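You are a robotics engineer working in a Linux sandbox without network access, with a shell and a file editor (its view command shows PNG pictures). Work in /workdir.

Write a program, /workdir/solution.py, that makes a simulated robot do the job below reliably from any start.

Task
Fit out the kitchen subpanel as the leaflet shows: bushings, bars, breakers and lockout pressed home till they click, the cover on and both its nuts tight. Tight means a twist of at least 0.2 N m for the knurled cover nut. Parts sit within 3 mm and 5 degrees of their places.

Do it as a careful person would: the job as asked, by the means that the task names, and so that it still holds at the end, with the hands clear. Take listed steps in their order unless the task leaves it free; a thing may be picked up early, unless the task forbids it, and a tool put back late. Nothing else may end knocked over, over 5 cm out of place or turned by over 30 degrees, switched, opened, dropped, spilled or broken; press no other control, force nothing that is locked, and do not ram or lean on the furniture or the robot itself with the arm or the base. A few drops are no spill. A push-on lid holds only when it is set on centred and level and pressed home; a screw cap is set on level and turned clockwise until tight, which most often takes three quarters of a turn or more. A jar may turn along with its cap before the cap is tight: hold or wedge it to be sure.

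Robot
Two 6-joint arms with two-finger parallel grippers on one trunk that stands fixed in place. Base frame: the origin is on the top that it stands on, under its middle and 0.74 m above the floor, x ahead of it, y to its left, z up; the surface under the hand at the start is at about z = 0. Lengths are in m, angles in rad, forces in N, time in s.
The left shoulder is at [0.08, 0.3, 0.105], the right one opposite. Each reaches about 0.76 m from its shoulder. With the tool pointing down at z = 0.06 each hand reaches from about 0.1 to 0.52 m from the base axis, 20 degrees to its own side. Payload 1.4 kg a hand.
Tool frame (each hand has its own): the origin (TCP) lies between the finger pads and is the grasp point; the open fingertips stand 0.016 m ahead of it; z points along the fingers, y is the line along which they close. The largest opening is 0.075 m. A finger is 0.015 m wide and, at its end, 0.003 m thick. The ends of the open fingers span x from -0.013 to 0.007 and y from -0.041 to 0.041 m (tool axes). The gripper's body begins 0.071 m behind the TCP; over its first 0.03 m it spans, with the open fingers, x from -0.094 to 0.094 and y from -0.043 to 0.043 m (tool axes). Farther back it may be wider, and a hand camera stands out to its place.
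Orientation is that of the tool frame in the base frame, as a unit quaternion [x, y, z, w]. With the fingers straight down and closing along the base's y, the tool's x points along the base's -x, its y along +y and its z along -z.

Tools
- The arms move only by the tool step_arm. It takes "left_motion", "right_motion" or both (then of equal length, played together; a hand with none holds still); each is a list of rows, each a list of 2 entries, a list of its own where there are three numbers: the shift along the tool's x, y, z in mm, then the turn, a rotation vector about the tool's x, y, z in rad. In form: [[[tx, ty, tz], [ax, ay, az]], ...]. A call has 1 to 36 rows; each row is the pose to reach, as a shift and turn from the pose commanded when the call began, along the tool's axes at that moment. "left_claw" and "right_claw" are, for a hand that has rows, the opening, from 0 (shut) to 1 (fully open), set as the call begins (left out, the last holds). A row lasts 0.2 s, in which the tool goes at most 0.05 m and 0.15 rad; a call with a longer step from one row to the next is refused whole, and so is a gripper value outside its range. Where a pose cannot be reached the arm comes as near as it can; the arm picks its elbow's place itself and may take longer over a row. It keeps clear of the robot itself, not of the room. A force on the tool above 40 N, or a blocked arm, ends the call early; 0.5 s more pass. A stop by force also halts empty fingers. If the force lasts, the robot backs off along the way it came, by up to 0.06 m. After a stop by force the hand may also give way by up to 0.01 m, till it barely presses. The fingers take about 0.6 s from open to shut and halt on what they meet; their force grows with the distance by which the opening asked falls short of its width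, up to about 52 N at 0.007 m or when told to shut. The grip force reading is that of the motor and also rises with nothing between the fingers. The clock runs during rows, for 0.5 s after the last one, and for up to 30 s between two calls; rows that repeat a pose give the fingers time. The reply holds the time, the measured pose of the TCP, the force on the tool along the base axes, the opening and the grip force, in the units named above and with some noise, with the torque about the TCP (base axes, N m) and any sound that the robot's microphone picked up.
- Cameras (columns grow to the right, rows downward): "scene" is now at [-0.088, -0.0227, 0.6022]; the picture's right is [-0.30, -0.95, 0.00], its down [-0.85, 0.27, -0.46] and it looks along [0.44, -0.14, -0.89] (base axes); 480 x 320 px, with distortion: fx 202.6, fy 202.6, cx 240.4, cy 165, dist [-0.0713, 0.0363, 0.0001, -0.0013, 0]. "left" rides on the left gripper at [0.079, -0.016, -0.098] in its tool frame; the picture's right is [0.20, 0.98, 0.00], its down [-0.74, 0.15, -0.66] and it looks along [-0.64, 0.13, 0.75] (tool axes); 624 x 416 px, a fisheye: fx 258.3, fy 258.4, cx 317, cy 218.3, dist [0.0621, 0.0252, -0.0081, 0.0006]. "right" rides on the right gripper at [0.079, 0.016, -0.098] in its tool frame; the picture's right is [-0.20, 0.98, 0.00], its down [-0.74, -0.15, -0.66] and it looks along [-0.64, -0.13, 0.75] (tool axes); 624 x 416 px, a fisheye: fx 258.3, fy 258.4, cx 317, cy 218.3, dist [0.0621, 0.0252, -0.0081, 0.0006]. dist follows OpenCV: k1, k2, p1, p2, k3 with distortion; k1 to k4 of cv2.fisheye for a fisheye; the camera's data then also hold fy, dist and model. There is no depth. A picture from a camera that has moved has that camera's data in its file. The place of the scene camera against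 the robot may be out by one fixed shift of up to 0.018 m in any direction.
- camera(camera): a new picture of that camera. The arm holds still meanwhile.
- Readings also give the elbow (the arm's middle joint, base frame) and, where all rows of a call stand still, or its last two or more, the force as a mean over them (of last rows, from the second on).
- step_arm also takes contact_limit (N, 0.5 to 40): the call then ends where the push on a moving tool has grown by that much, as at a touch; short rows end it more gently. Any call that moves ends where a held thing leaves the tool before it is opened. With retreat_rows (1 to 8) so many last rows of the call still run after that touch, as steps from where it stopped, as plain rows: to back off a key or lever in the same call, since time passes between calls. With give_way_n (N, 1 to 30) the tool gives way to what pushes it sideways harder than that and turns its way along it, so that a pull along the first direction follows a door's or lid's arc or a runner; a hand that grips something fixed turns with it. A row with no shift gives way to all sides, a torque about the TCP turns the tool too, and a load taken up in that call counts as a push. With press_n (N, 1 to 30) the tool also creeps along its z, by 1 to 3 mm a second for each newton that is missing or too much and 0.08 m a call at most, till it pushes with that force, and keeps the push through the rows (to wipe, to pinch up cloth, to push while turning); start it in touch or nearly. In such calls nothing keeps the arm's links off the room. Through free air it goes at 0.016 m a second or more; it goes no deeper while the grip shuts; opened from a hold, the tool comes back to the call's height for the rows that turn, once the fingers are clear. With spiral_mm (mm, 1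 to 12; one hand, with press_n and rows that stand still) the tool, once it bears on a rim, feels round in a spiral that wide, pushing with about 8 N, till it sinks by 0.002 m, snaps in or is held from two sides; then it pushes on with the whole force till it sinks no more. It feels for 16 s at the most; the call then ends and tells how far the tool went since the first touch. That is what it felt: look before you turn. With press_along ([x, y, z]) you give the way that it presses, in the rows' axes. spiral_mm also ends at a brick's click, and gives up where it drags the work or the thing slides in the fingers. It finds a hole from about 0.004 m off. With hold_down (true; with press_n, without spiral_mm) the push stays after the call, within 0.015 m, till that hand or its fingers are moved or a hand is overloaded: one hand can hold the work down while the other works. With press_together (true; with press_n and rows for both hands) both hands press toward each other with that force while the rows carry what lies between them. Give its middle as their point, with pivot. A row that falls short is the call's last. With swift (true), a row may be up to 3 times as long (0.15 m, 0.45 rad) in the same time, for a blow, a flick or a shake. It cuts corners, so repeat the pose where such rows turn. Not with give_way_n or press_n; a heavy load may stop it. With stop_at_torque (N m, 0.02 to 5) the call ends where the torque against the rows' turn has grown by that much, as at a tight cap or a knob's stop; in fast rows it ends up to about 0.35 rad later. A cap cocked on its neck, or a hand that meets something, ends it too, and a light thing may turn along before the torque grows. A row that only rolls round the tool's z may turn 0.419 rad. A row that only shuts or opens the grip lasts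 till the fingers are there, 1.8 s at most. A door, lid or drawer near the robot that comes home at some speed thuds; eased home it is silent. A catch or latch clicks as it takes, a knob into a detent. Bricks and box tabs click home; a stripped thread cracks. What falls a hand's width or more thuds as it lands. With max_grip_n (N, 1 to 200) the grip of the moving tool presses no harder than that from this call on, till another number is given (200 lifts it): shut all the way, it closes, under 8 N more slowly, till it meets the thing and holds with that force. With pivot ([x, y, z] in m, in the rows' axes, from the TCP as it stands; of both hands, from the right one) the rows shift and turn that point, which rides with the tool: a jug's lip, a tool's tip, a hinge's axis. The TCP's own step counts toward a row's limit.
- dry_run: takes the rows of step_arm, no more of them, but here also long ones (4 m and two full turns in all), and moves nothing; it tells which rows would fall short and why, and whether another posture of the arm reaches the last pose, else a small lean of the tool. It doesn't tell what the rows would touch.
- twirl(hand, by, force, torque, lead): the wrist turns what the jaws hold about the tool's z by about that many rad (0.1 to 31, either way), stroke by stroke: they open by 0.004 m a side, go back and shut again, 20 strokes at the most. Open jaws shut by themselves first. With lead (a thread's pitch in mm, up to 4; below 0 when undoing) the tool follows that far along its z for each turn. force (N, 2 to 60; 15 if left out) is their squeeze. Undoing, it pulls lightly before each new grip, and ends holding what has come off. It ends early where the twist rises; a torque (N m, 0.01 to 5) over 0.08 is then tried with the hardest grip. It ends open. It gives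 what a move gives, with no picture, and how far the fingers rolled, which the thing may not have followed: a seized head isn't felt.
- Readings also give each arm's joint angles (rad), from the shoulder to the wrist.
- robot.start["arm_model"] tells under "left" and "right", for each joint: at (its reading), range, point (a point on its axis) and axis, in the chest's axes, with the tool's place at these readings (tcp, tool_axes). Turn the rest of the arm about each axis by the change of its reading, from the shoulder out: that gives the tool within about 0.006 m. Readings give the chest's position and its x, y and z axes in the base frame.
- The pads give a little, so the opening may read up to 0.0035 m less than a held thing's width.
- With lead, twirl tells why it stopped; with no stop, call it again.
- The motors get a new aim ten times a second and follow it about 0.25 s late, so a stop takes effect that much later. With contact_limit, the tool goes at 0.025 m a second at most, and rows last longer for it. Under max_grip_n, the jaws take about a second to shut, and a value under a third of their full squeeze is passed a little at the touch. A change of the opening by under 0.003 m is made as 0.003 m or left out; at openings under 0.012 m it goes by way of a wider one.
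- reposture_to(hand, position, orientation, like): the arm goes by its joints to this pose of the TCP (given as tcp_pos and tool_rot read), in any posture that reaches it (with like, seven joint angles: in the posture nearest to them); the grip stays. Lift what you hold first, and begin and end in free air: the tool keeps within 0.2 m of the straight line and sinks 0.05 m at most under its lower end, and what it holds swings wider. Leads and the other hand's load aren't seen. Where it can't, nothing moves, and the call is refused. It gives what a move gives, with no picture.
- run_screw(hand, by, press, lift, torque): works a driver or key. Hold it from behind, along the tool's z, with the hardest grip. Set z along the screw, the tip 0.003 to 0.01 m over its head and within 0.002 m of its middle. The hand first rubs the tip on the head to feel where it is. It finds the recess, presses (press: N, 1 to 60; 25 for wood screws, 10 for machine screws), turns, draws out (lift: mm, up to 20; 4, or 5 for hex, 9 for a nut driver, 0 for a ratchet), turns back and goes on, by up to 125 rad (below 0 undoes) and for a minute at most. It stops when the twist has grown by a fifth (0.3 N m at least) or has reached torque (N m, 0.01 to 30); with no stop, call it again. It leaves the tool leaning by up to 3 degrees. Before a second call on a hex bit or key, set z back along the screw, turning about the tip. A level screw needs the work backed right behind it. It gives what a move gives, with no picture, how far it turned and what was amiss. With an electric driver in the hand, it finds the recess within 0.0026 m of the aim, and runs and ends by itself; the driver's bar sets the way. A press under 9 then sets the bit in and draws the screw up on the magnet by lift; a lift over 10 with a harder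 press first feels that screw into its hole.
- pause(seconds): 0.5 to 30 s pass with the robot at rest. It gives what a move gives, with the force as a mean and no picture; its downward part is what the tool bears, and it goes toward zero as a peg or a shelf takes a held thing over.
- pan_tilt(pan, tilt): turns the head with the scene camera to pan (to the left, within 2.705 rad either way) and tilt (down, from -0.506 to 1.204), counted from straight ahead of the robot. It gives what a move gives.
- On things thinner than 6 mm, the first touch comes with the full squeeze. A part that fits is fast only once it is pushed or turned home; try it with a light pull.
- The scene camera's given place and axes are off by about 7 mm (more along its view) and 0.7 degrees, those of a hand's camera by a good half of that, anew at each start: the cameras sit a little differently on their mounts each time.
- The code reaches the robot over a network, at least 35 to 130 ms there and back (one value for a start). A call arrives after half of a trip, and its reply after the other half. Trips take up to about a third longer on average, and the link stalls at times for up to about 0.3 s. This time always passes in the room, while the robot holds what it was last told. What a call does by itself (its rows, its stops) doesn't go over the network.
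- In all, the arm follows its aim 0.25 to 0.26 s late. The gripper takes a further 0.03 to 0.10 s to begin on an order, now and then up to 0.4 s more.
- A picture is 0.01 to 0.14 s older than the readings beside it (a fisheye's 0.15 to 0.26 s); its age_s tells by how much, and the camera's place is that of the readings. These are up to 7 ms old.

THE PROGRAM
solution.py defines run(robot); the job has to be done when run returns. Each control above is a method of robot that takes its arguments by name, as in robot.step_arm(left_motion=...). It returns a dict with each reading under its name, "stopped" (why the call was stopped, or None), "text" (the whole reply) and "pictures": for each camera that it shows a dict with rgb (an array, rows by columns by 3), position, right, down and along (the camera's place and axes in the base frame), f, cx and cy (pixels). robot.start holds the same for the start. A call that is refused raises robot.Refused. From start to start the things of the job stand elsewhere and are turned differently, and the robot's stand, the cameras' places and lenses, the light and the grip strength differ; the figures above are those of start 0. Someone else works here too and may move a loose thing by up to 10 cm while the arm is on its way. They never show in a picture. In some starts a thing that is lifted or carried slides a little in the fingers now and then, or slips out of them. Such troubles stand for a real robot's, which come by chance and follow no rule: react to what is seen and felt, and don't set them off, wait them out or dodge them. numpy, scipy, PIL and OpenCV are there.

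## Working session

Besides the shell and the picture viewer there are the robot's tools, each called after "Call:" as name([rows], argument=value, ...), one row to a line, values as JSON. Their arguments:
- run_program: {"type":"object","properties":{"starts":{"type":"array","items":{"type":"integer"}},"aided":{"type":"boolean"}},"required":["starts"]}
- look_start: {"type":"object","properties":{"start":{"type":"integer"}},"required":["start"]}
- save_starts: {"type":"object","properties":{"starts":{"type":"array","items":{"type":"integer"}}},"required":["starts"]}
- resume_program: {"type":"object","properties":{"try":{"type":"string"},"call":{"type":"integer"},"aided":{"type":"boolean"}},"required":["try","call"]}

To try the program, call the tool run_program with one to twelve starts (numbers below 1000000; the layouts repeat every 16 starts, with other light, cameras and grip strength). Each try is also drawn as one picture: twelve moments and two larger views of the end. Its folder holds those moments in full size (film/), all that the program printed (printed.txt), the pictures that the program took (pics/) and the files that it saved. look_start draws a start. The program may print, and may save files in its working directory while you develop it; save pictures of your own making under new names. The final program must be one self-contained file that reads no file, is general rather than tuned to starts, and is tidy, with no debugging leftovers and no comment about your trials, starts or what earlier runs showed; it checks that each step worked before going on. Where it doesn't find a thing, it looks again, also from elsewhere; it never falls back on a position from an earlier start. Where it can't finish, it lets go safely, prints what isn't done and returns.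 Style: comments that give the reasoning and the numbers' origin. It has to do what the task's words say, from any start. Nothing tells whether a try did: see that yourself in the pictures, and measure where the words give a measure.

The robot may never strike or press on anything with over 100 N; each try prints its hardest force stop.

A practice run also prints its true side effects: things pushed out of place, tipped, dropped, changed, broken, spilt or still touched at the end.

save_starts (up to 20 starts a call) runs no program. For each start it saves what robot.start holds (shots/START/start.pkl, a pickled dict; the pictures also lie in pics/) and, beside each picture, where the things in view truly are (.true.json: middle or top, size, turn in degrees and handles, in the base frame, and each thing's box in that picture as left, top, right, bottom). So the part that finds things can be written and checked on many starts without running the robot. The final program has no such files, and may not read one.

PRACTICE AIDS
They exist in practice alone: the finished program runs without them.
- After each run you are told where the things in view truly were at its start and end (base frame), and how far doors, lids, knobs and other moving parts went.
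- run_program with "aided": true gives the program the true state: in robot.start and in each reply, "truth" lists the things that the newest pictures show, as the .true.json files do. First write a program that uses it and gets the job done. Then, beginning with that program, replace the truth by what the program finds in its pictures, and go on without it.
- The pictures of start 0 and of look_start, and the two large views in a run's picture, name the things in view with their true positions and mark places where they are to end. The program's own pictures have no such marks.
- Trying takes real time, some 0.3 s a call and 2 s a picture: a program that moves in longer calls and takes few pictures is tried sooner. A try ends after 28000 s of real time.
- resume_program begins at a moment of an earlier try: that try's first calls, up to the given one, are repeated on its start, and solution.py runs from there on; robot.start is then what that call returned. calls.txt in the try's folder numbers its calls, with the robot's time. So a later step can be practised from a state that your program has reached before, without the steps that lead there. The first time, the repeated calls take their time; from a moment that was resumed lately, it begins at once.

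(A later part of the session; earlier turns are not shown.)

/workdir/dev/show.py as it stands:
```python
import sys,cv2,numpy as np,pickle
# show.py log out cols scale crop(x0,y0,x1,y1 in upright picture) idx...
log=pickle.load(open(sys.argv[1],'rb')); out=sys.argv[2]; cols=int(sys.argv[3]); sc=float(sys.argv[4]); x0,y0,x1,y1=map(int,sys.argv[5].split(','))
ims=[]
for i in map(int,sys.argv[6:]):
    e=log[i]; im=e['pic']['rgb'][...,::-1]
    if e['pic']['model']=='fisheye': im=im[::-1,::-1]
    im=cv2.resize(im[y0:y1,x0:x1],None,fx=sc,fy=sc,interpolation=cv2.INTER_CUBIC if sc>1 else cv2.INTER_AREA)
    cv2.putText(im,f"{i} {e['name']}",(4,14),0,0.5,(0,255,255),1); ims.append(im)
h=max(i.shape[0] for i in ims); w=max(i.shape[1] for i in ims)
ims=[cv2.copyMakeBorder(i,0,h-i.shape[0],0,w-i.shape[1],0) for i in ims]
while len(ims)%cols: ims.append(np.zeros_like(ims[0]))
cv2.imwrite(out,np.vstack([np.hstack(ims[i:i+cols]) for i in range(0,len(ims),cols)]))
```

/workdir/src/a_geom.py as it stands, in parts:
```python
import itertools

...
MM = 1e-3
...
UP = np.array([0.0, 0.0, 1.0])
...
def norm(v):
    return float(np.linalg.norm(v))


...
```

View /workdir/tmp/a.png

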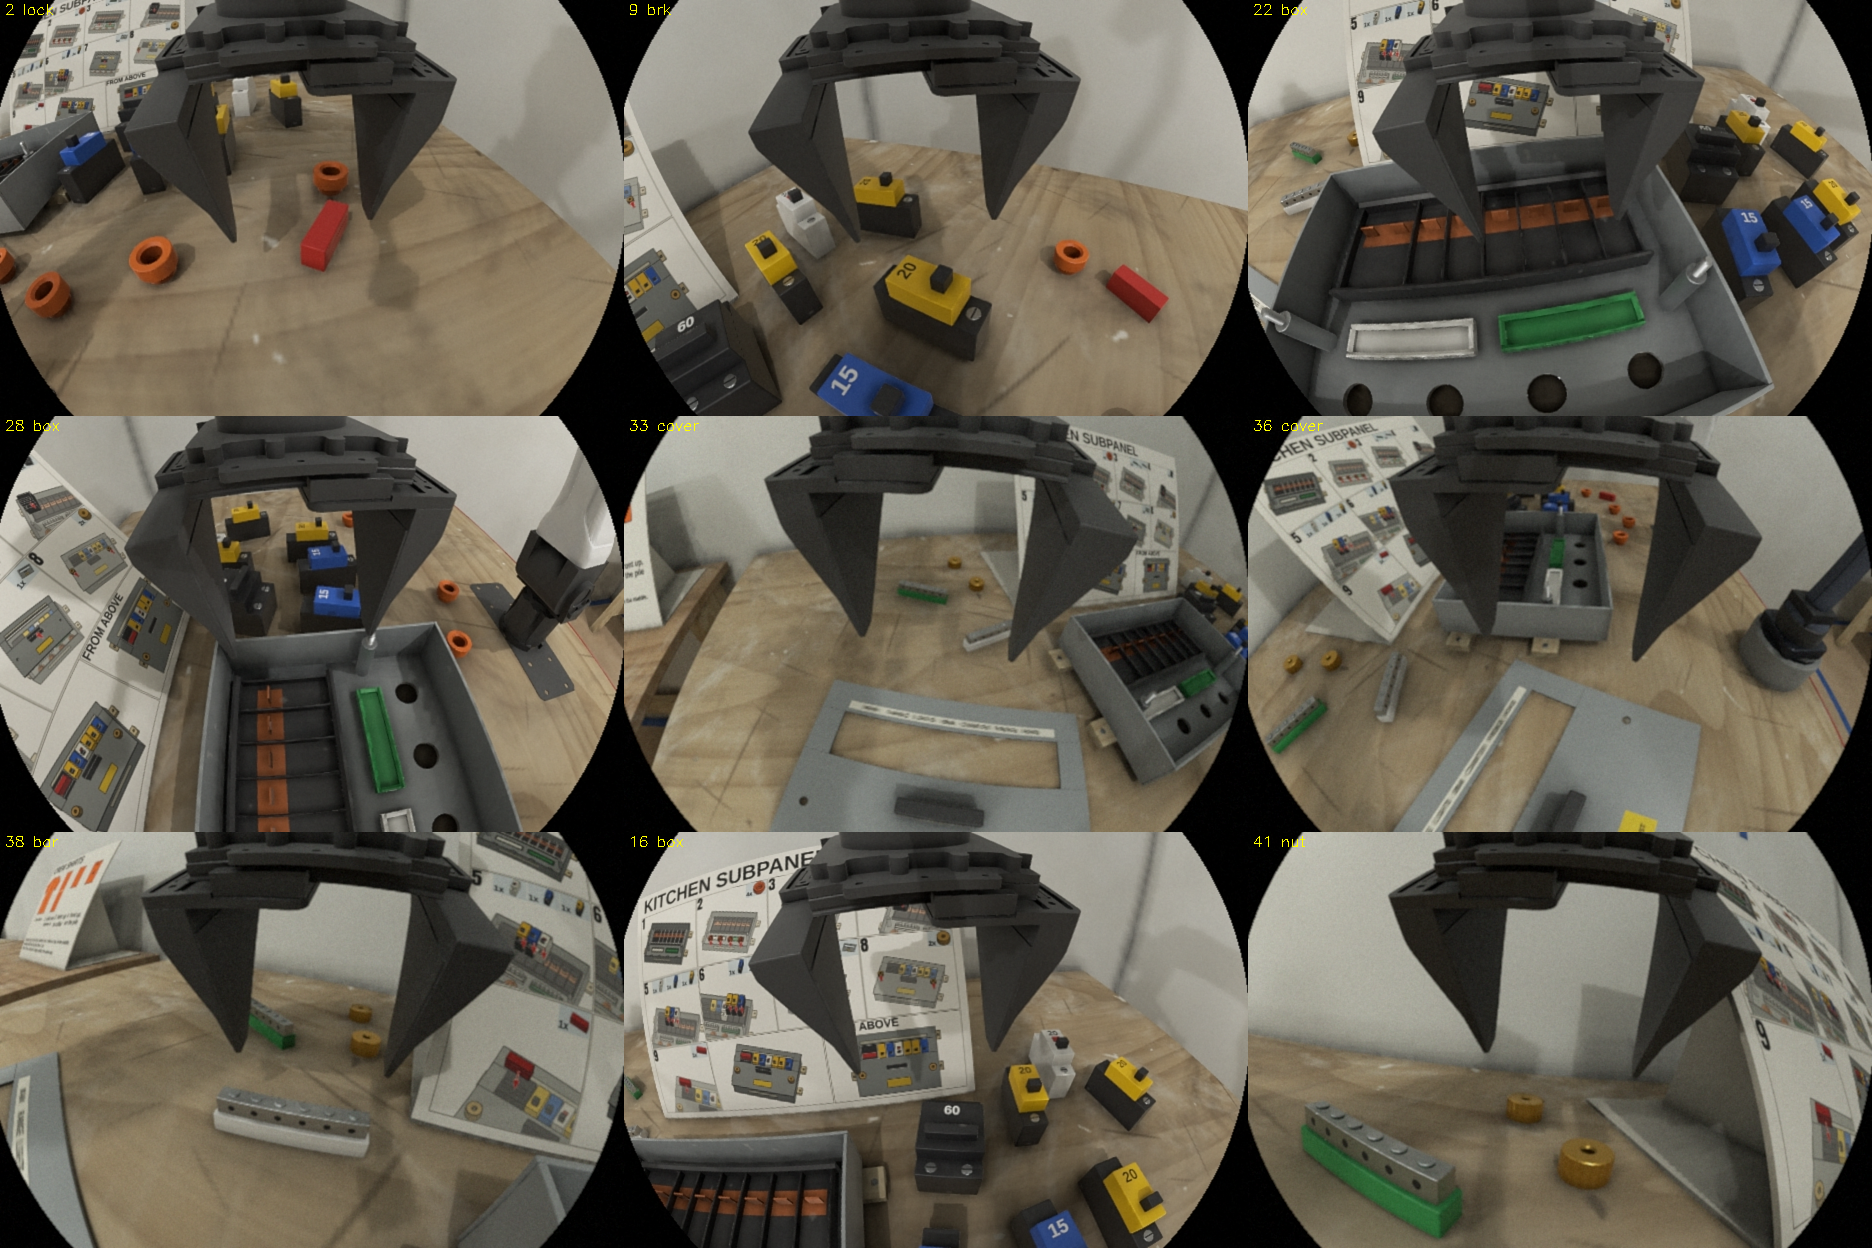

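```bash
cd /workdir; cat > src/b_shapes.py <<'E'


# ----------------------------------------------------------------------------
# The things as blocks and upright discs.  Sizes are in mm, measured from many
# hand-camera pictures of the parts.  Each thing's origin is the middle of its
# foot, and its axes are those of the box once it is fitted: x to the back,
# y to the left.
# ----------------------------------------------------------------------------

# How the hand cameras show an upward face of each material (sRGB).
COLOURS = dict(wood=(135, 115, 88), grey=(105, 108, 105), black=(45, 44, 41), hole=(30, 24, 16),
               copper=(140, 75, 38), white=(180, 178, 168), green=(32, 110, 48), yellow=(185, 150, 15),
               blue=(35, 70, 145), orange=(185, 85, 28), red=(160, 42, 35), steel=(135, 135, 130),
               brass=(150, 105, 30), lid=(125, 131, 130))
SHADE = np.array([-0.4, 0.0, 0.0])  # the light comes from above: upright faces are a third darker


def tint(rgb):
    """Log brightness and two log colour ratios; a shadow changes only the first."""
    r, g, b = np.moveaxis(np.log(np.asarray(rgb, np.float32) + 12), -1, 0)
    return np.stack([(r + g + b) / 3, 1.5 * (r - g), 1.2 * ((r + g) / 2 - b)], -1)


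Solid = namedtuple("Solid", "round colour lo hi sharp")  # sharp: its edges show well enough to fit


def block(colour, x, y, z, sharp=True):
    """x, y and z are ranges; one number h stands for -h to h."""
    lo, hi = np.array([sorted(r) if np.ndim(r) else (-r, r) for r in (x, y, z)], float).T * MM
    return Solid(False, colour, lo, hi, sharp)


def disc(colour, x, y, r, z, sharp=True):
    return block(colour, (x - r, x + r), (y - r, y + r), z, sharp)._replace(round=True)


def frame(colour, x, y, wall, z):
    """Four walls inside the ranges x and y."""
    return [block(colour, (x[0], x[0] + wall), y, z), block(colour, (x[1] - wall, x[1]), y, z),
            block(colour, x, (y[0], y[0] + wall), z), block(colour, x, (y[1] - wall, y[1]), z)]


class Shape:
    """Solids, with points along their edges to look for in a picture."""

    def __init__(self, solids, spacing=2.5 * MM):
        self.solids = solids
        self.round = np.array([s.round for s in solids])
        self.lo, self.hi = np.array([s.lo for s in solids]), np.array([s.hi for s in solids])
        self.tint = tint([COLOURS[s.colour] for s in solids])
        self.middle = (self.lo.min(0) + self.hi.max(0)) / 2
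        self.half = (self.hi.max(0) - self.lo.min(0)) / 2
        self.radius = norm(self.half)
        self.fixed_edges = [(P, D, np.full(len(P), k)) for k, s in enumerate(solids) if s.sharp
                            for P, D in self._edges_of(s, spacing)]

    @staticmethod
    def _edges_of(s, spacing):
        size, middle = s.hi - s.lo, (s.lo + s.hi) / 2
        printed = size[2] < 0.5 * MM
        if s.round:
            a = np.linspace(0, 2 * np.pi, max(16, int(4 * size[0] / spacing)), endpoint=False)
            out, along = np.c_[np.cos(a), np.sin(a), 0 * a], np.c_[-np.sin(a), np.cos(a), 0 * a]
            for end in (1,) if printed else (-1, 1):
                yield middle + (out + end * UP) * size / 2, along
            return
        for axis in range(3):
            n = int((size[axis] - 2 * MM) / spacing)  # corners are blurred: keep 1 mm from them
            along = np.eye(3)[axis]
            for signs in itertools.product((-1, 1), (1,) if printed else (-1, 1)) if n > 0 else ():
                steps = ((np.arange(n) + 0.5) / n - 0.5) * (size[axis] - 2 * MM)
                yield middle + np.insert(signs, axis, 0) * size / 2 + np.outer(steps, along), np.tile(along, (n, 1))

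    def edges(self, eye):
        """Points, their directions and their solids, with the discs' outlines as seen from eye."""
        parts = list(self.fixed_edges)
        for k, s in enumerate(self.solids):
            if s.round and s.sharp and s.hi[2] - s.lo[2] > 4 * MM:
                middle, r = (s.lo + s.hi)[:2] / 2, (s.hi[0] - s.lo[0]) / 2
                v = eye[:2] - middle
                z = s.lo[2] + (s.hi[2] - s.lo[2]) * np.array([0.2, 0.4, 0.6, 0.8])
                for a in np.arctan2(v[1], v[0]) + np.array([-1, 1]) * np.arccos(min(1, r / norm(v))):
                    xy = middle + r * np.array([np.cos(a), np.sin(a)])
                    parts.append((np.c_[np.tile(xy, (4, 1)), z], np.tile(UP, (4, 1)), np.full(4, k)))
        return [np.concatenate(column) for column in zip(*parts)]

    def cast(self, eye, rays):
        """Where rays first hit: the distance, the solid and the axis of the face."""
        rays = np.where(np.abs(rays) < 1e-9, 1e-9, rays)
        best, solid, face = np.full(len(rays), np.inf), np.zeros(len(rays), int), np.zeros(len(rays), int)
        per = np.ascontiguousarray(1 / rays.T)
        level = (rays[:, :2] ** 2).sum(1)
        for k, s in enumerate(self.solids):
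            a, b = (s.lo - eye)[:, None] * per, (s.hi - eye)[:, None] * per
            near, far = np.minimum(a, b), np.maximum(a, b)
            if s.round:
                c, r = ((s.lo + s.hi) / 2 - eye)[:2], (s.hi[0] - s.lo[0]) / 2
                ahead = rays[:, :2] @ c
                square = ahead ** 2 - level * (c @ c - r * r)
                root = np.sqrt(np.maximum(square, 0))
                near[:2], far[:2] = np.where(square > 0, (ahead - root) / level, np.inf), (ahead + root) / level
            t = near.max(0)
            hit = (t < far.min(0)) & (t > 0) & (t < best)
            best[hit], solid[hit], face[hit] = t[hit], k, near[:, hit].argmax(0)
        return best, solid, face

    def distance(self, points):
        """From each point to the nearest solid; below zero inside one."""
        out = np.abs(points[:, None] - (self.lo + self.hi) / 2)
        over = out - (self.hi - self.lo) / 2
        if self.round.any():
            rim = np.hypot(out[:, self.round, 0], out[:, self.round, 1]) - (self.hi - self.lo)[self.round, 0] / 2
            over[:, self.round, 0], over[:, self.round, 1] = rim, -1.0
        return (np.linalg.norm(np.maximum(over, 0), axis=2) + np.minimum(over.max(2), 0)).min(1)


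FLOOR, RIM, STUD_TOP = 16.0, 62.0, 76.0
HOLES = [(-68.0, y) for y in (90.0, 30.0, -30.0, -90.0)]
HOLDERS = dict(neutral=(-30.0, 52.0), ground=(-30.0, -52.0))
STUDS = [(-30.0, 119.0), (-30.0, -119.0)]
RAIL_X, RAIL_FLOOR, PITCH = 45.0, 19.5, 28.0


def box_solids():
    solids = [block("grey", 100, 135, (13, FLOOR))] + frame("grey", (-100, 100), (-135, 135), 3, (13, RIM))
    solids += [disc("hole", x, y, 11.1, (FLOOR, FLOOR + 0.05)) for x, y in HOLES]
    for colour, (x, y) in zip(("white", "green"), HOLDERS.values()):
        solids += frame(colour, (x - 11.2, x + 11.2), (y - 44.2, y + 44.2), 4, (FLOOR, 25))
        solids += [block(colour, (x - 10, x + 10), (y - 43, y + 43), (FLOOR, 17), sharp=False)]
    for x, y in STUDS:
        solids += [disc("grey", x, y, 6.6, (FLOOR, RIM)), disc("white", x, y, 3, (RIM, STUD_TOP))]
    solids += [block("black", (2, 88), 112, (FLOOR, RAIL_FLOOR), sharp=False),
               block("black", (2, 6), 116.5, (FLOOR, 31)), block("black", (84, 88), 116.5, (FLOOR, 31), sharp=False),
               block("copper", (47, 69.4), 106.4, (RAIL_FLOOR, RAIL_FLOOR + 0.3))]
    solids += [block("black", (3, 87), (k * PITCH - 1, k * PITCH + 1), (FLOOR, 27)) for k in (-4, -3, -2, -1, 0, 1, 2, 4)]
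    return solids


def breaker_solids(body, top, half, handle, screws):
    return [block(body, 37.8, half, (0, 40)), block(top, 23, half, (40, 56)),
            block("black", (-14.1, -5.8), handle, (56, 67))] + [disc("steel", -30.5, y, 4.3, (40, 40.4)) for y in screws]


def bar_solids(colour):
    return [block(colour, 7, 40, (0, 12.8)), block("steel", 5.2, 37.8, (12.8, 21.6))]


SHAPES = {kind: Shape(solids) for kind, solids in dict(
    bushing=[disc("orange", 0, 0, 9.7, (0, 10.5)), disc("orange", 0, 0, 15, (10.5, 21.3)),
             disc("hole", 0, 0, 7.7, (21.3, 21.35))],
    neutral=bar_solids("white"), ground=bar_solids("green"),
    main=breaker_solids("black", "black", 26.3, 19.5, (-14, 14)),
    yellow=breaker_solids("black", "yellow", 12.4, 5.7, (0,)),
    blue=breaker_solids("black", "blue", 12.4, 5.7, (0,)),
    white=breaker_solids("white", "white", 12.4, 5.7, (0,)),
    cover=[block("lid", (-105, 20), 140, (0, 3)), block("lid", (69.4, 105), 140, (0, 3)),
           block("lid", (20, 69.4), (112.4, 140), (0, 3)), block("lid", (20, 69.4), (-140, -112.4), (0, 3)),
           block("black", (-19.7, -6.5), 34.3, (3, 30)), block("yellow", (-81.7, -53.9), 40, (3, 3.1)),
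           block("white", (73.7, 83.2), 110, (3, 3.1))] + [disc("hole", x, y, 3.8, (3, 3.05)) for x, y in STUDS],
    nut=[disc("brass", 0, 0, 12.9, (0, 13.7)), disc("hole", 0, 0, 2.8, (13.7, 13.75))],
    lockout=[block("red", 8, 23.4, (0, 20))]).items()}
SHAPES["box"] = Shape(box_solids(), 4 * MM)
E
sed -i 's/^import itertools$/import itertools\nimport math\nfrom collections import namedtuple/' src/a_geom.py
python dev/show.py runs/005_start0/log.pkl tmp/a.png 3 2 300,100,624,416 39 40 41 42 37 35; python - <<'E'
import pickle
for r in ('005','006'):
    log=pickle.load(open(f'/workdir/runs/{r}_start0/log.pkl','rb')); print([(i,e['name'],e['side'][0],round(e['w'],3)) for i,e in enumerate(log)])
E
```

```text
[(0, 'lock', 'r', 0.075), (1, 'lock', 'r', 0.075), (2, 'lock', 'r', 0.075), (3, 'lock', 'r', 0.075), (4, 'bush', 'r', 0.075), (5, 'bush', 'r', 0.075), (6, 'bush', 'r', 0.075), (7, 'brk', 'r', 0.075), (8, 'brk', 'r', 0.075), (9, 'brk', 'r', 0.075), (10, 'brk', 'r', 0.075), (11, 'main', 'r', 0.075), (12, 'main', 'r', 0.075), (13, 'main', 'r', 0.075), (14, 'white', 'r', 0.075), (15, 'white', 'r', 0.075), (16, 'box', 'r', 0.075), (17, 'box', 'r', 0.075), (18, 'box', 'r', 0.075), (19, 'box', 'r', 0.075), (20, 'box', 'r', 0.075), (21, 'box', 'r', 0.075), (22, 'box', 'r', 0.075), (23, 'box', 'r', 0.075), (24, 'box', 'r', 0.075), (25, 'box', 'r', 0.075), (26, 'box', 'r', 0.075), (27, 'box', 'r', 0.075), (28, 'box', 'r', 0.075), (29, 'box', 'r', 0.075), (30, 'box', 'r', 0.075), (31, 'box', 'r', 0.075), (32, 'cover', 'l', 0.075), (33, 'cover', 'l', 0.075), (34, 'cover', 'l', 0.075), (35, 'cover', 'l', 0.075), (36, 'cover', 'l', 0.075), (37, 'bar', 'l', 0.075), (38, 'bar', 'l', 0.075), (39, 'bar', 'l', 0.075), (40, 'bar', 'l', 0.075), (41, 'nut', 'l', 0.075), (42, 'nut', 'l',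 0.075)]
[(0, 'claw', 'r', 0.075), (1, 'claw', 'r', 0.053), (2, 'claw', 'r', 0.03), (3, 'claw', 'r', 0.011), (4, 'claw', 'r', 0.0), (5, 'claw', 'r', 0.0), (6, 'claw', 'l', 0.0), (7, 'claw', 'r', 0.011), (8, 'claw', 'l', 0.011), (9, 'claw', 'r', 0.03), (10, 'claw', 'l', 0.03), (11, 'claw', 'r', 0.052), (12, 'claw', 'l', 0.052), (13, 'claw', 'r', 0.075), (14, 'claw', 'l', 0.075), (15, 'side', 'l', 0.075), (16, 'side', 'l', 0.075), (17, 'side', 'l', 0.075), (18, 'side', 'l', 0.075), (19, 'side', 'l', 0.075), (20, 'side', 'l', 0.075), (21, 'side', 'l', 0.075), (22, 'side', 'l', 0.075), (23, 'press', 'r', 0.0)]
```

View /workdir/tmp/a.png

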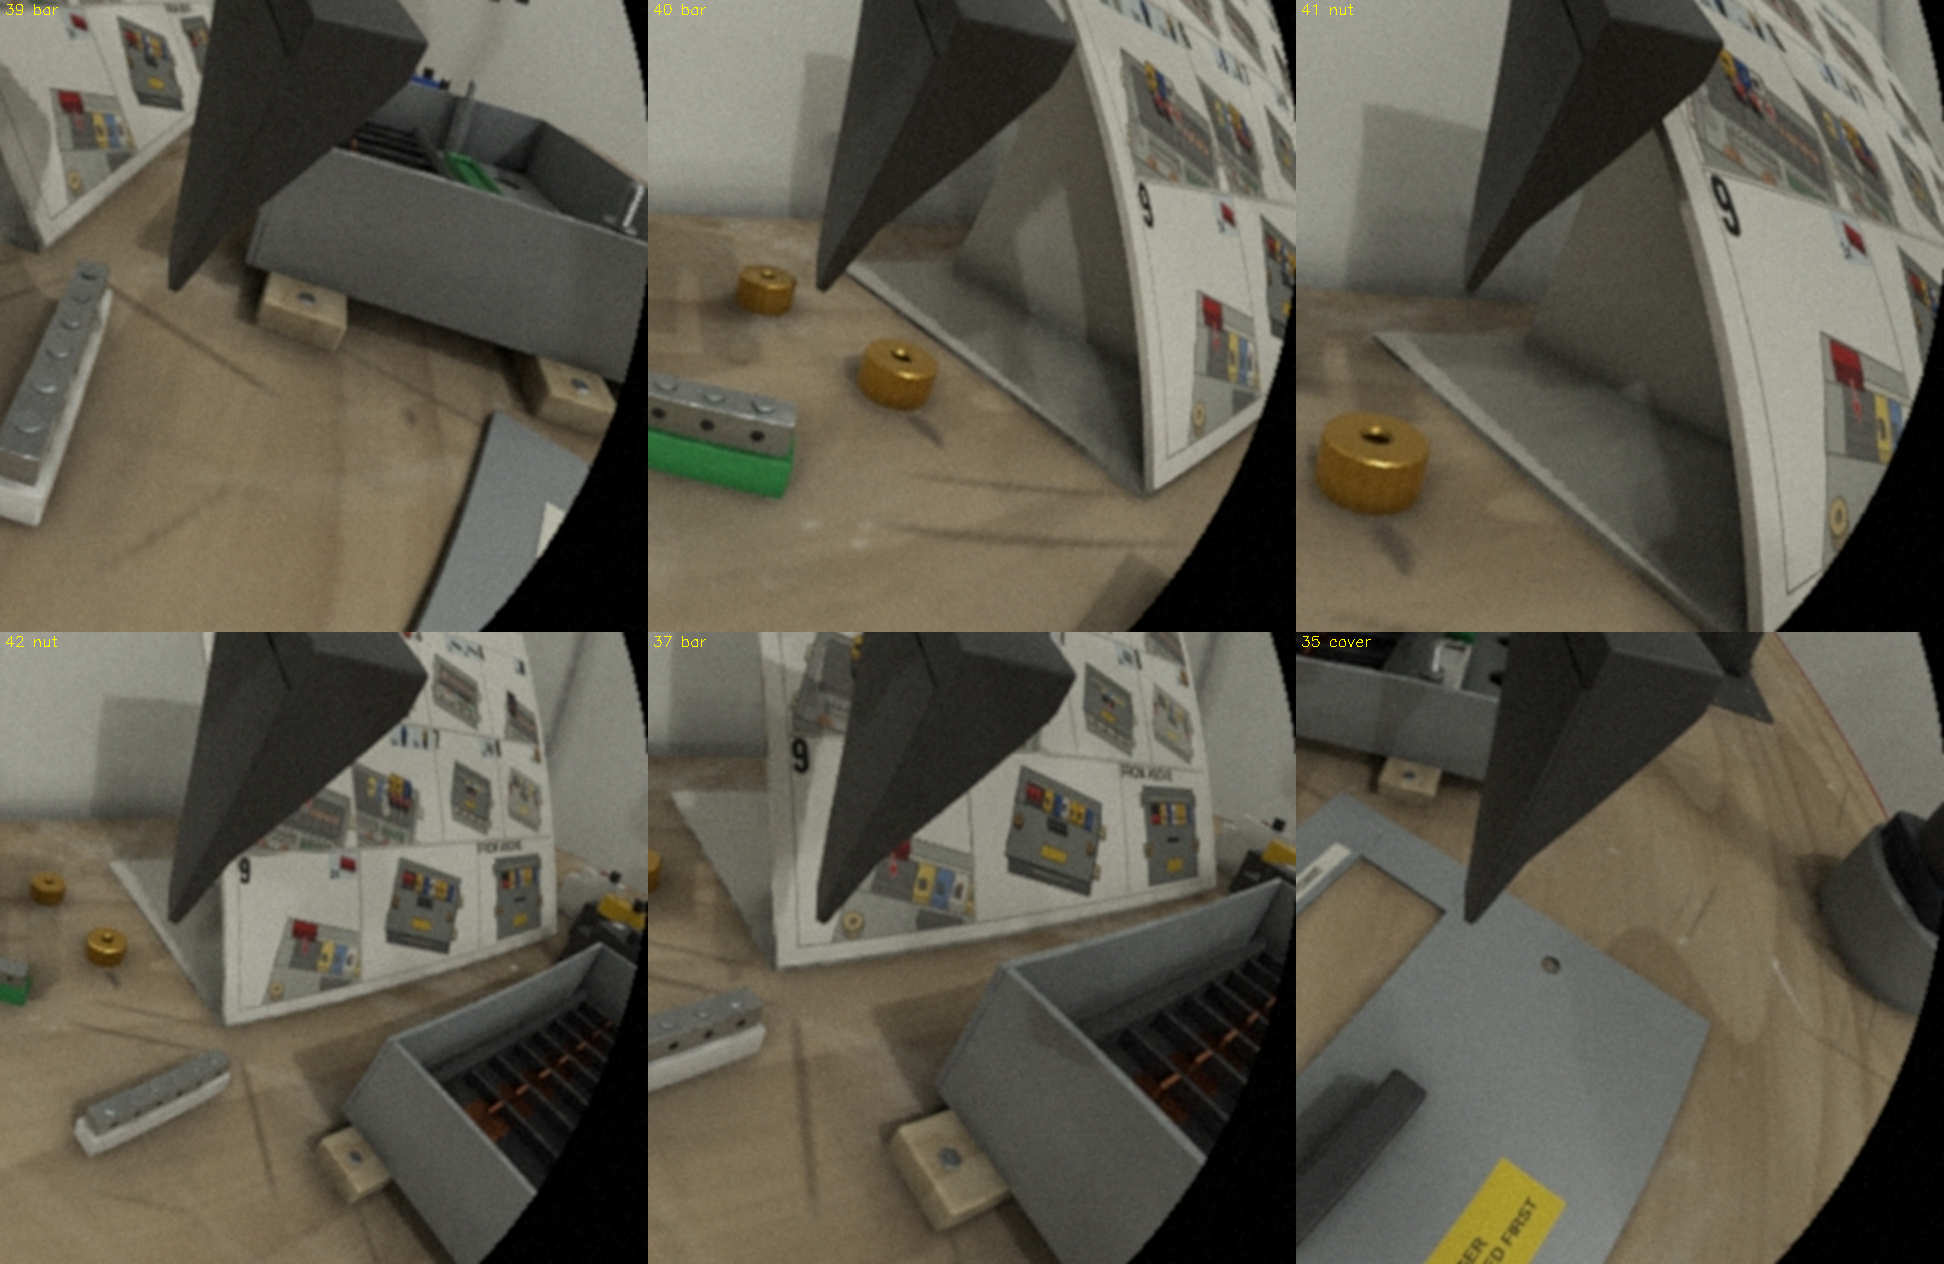

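```bash
cd /workdir; python dev/show.py runs/006_start0/log.pkl tmp/a.png 3 1 0,0,624,416 6 15 16 17 18 19 20 21 22; cat dev/e4.py; cat dev/geo.py
```

```text
def run(robot):
    A=Arm(robot,'right'); L=Arm(robot,'left'); A.verbose=L.verbose=False
    A.go([0.25,-0.45,0.16],DOWN)
    A.go([0.36,-0.2,0.14],DOWN)
    for c in (1,0.7,0.4,0.15,0):
        A.go(A.cp,A.cR,claw=c,hold=4); A.pic('claw')
    A.go([0.42,-0.25,0.3],ry(-1.0)@DOWN)
    L.go([0.42,0.25,0.3],ry(-1.0)@DOWN)
    for c in (0,0.15,0.4,0.7,1):
        A.go(A.cp,A.cR,claw=c,hold=4); A.pic('claw')
        L.go(L.cp,L.cR,claw=c,hold=4); L.pic('claw')
    # the left camera looks at the right gripper
    A.go([0.36,-0.05,0.15],DOWN,claw=0.5)
    for p,yaw,tl in (([0.40,0.14,0.2],-1.57,1.2),([0.33,0.14,0.2],-1.3,1.2)):
        L.go(p,rz(yaw)@ry(-tl)@DOWN); L.pic('side')
    for yaw in (-0.5,-1.0,0.6,1.2,1.57,2.2):
        A.go([0.36,-0.05,0.15 if abs(yaw)<1.3 else 0.13],rz(yaw)@DOWN); L.pic('side')
    L.go([0.4,0.3,0.13],DOWN)
    A.go([0.33,-0.2,0.13],DOWN)
    rng=np.random.default_rng(0)
    q0=A.K.ik(A.cp,A.cR,A.q)[0]; q=q0.copy()
    print('walk',len(MOV))
    for k in range(50):
        q=q0+0.7*(q-q0)+rng.normal(size=6)*np.array([0.005,0.005,0.005,0.008,0.008,0.008])*(1 if k%5 else 3)
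        A.go(*A.K.fk(q),hold=3 if k<30 else 0)
    A.go([0.3,-0.15,0.13],DOWN,claw=0)
    A.go([0.17,-0.08,0.10],DOWN)
    A.go([0.17,-0.08,0.03],DOWN,hold=3)
    print('press',len(MOV)); A.verbose=True
    for z in (0.02,0.015,0.01,0.005,0,-0.01,-0.02,-0.03,-0.02,0,0.02,0.03):
        A.go([0.17,-0.08,z],DOWN,hold=3,step=0.005)
        if z==-0.03: A.pic('press')
    A.go([0.17,-0.08,0.02],DOWN,hold=3)
    A.go(A.cp,A.cR,hold=25,press_n=20)
    A.go(A.cp,A.cR,hold=3)
    A.go(A.cp+[0,0,0.03],A.cR,hold=3)
    A.go(A.cp+[0,0,-0.05],A.cR,hold=3,contact_limit=6)
    A.go(A.cp,A.cR,hold=3)
    A.go(A.cp+[0,0,0.05],A.cR,hold=3)
    save()
import sys; sys.path.insert(0,'/workdir/dev')
from cam import *; from kin import *
import pickle
np.set_printoptions(suppress=True,linewidth=170)
log=pickle.load(open('/workdir/runs/005_start0/log.pkl','rb')); P,R,X,good=pickle.load(open('/workdir/tmp/ba2.pkl','rb'))
cams=[Cam(e['pic']) for e in log]
for c,p,r in zip(cams,P,R): c.p=p; c.R=r
def un(u,v): return np.array([623-u%624,415-v%416])
def ortho(i,z,x0,x1,y0,y1,res=0.00033):
    gy,gx=np.meshgrid(np.arange(y1,y0,-res),np.arange(x1,x0,-res))
    m=cams[i].proj(np.stack([gx,gy,0*gx+z],-1)).astype(np.float32)
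    return cv2.remap(np.ascontiguousarray(cams[i].rgb[...,::-1]),m[...,0],m[...,1],cv2.INTER_CUBIC)
def T(*a):
    cs=[cams[i] for i,_,_ in a]; us=[un(u,v) for _,u,v in a]; x=tri(cs,us)
    return (x*1000).round(1),[round(float(np.linalg.norm(c.proj(x)-u)),1) for c,u in zip(cs,us)]
```

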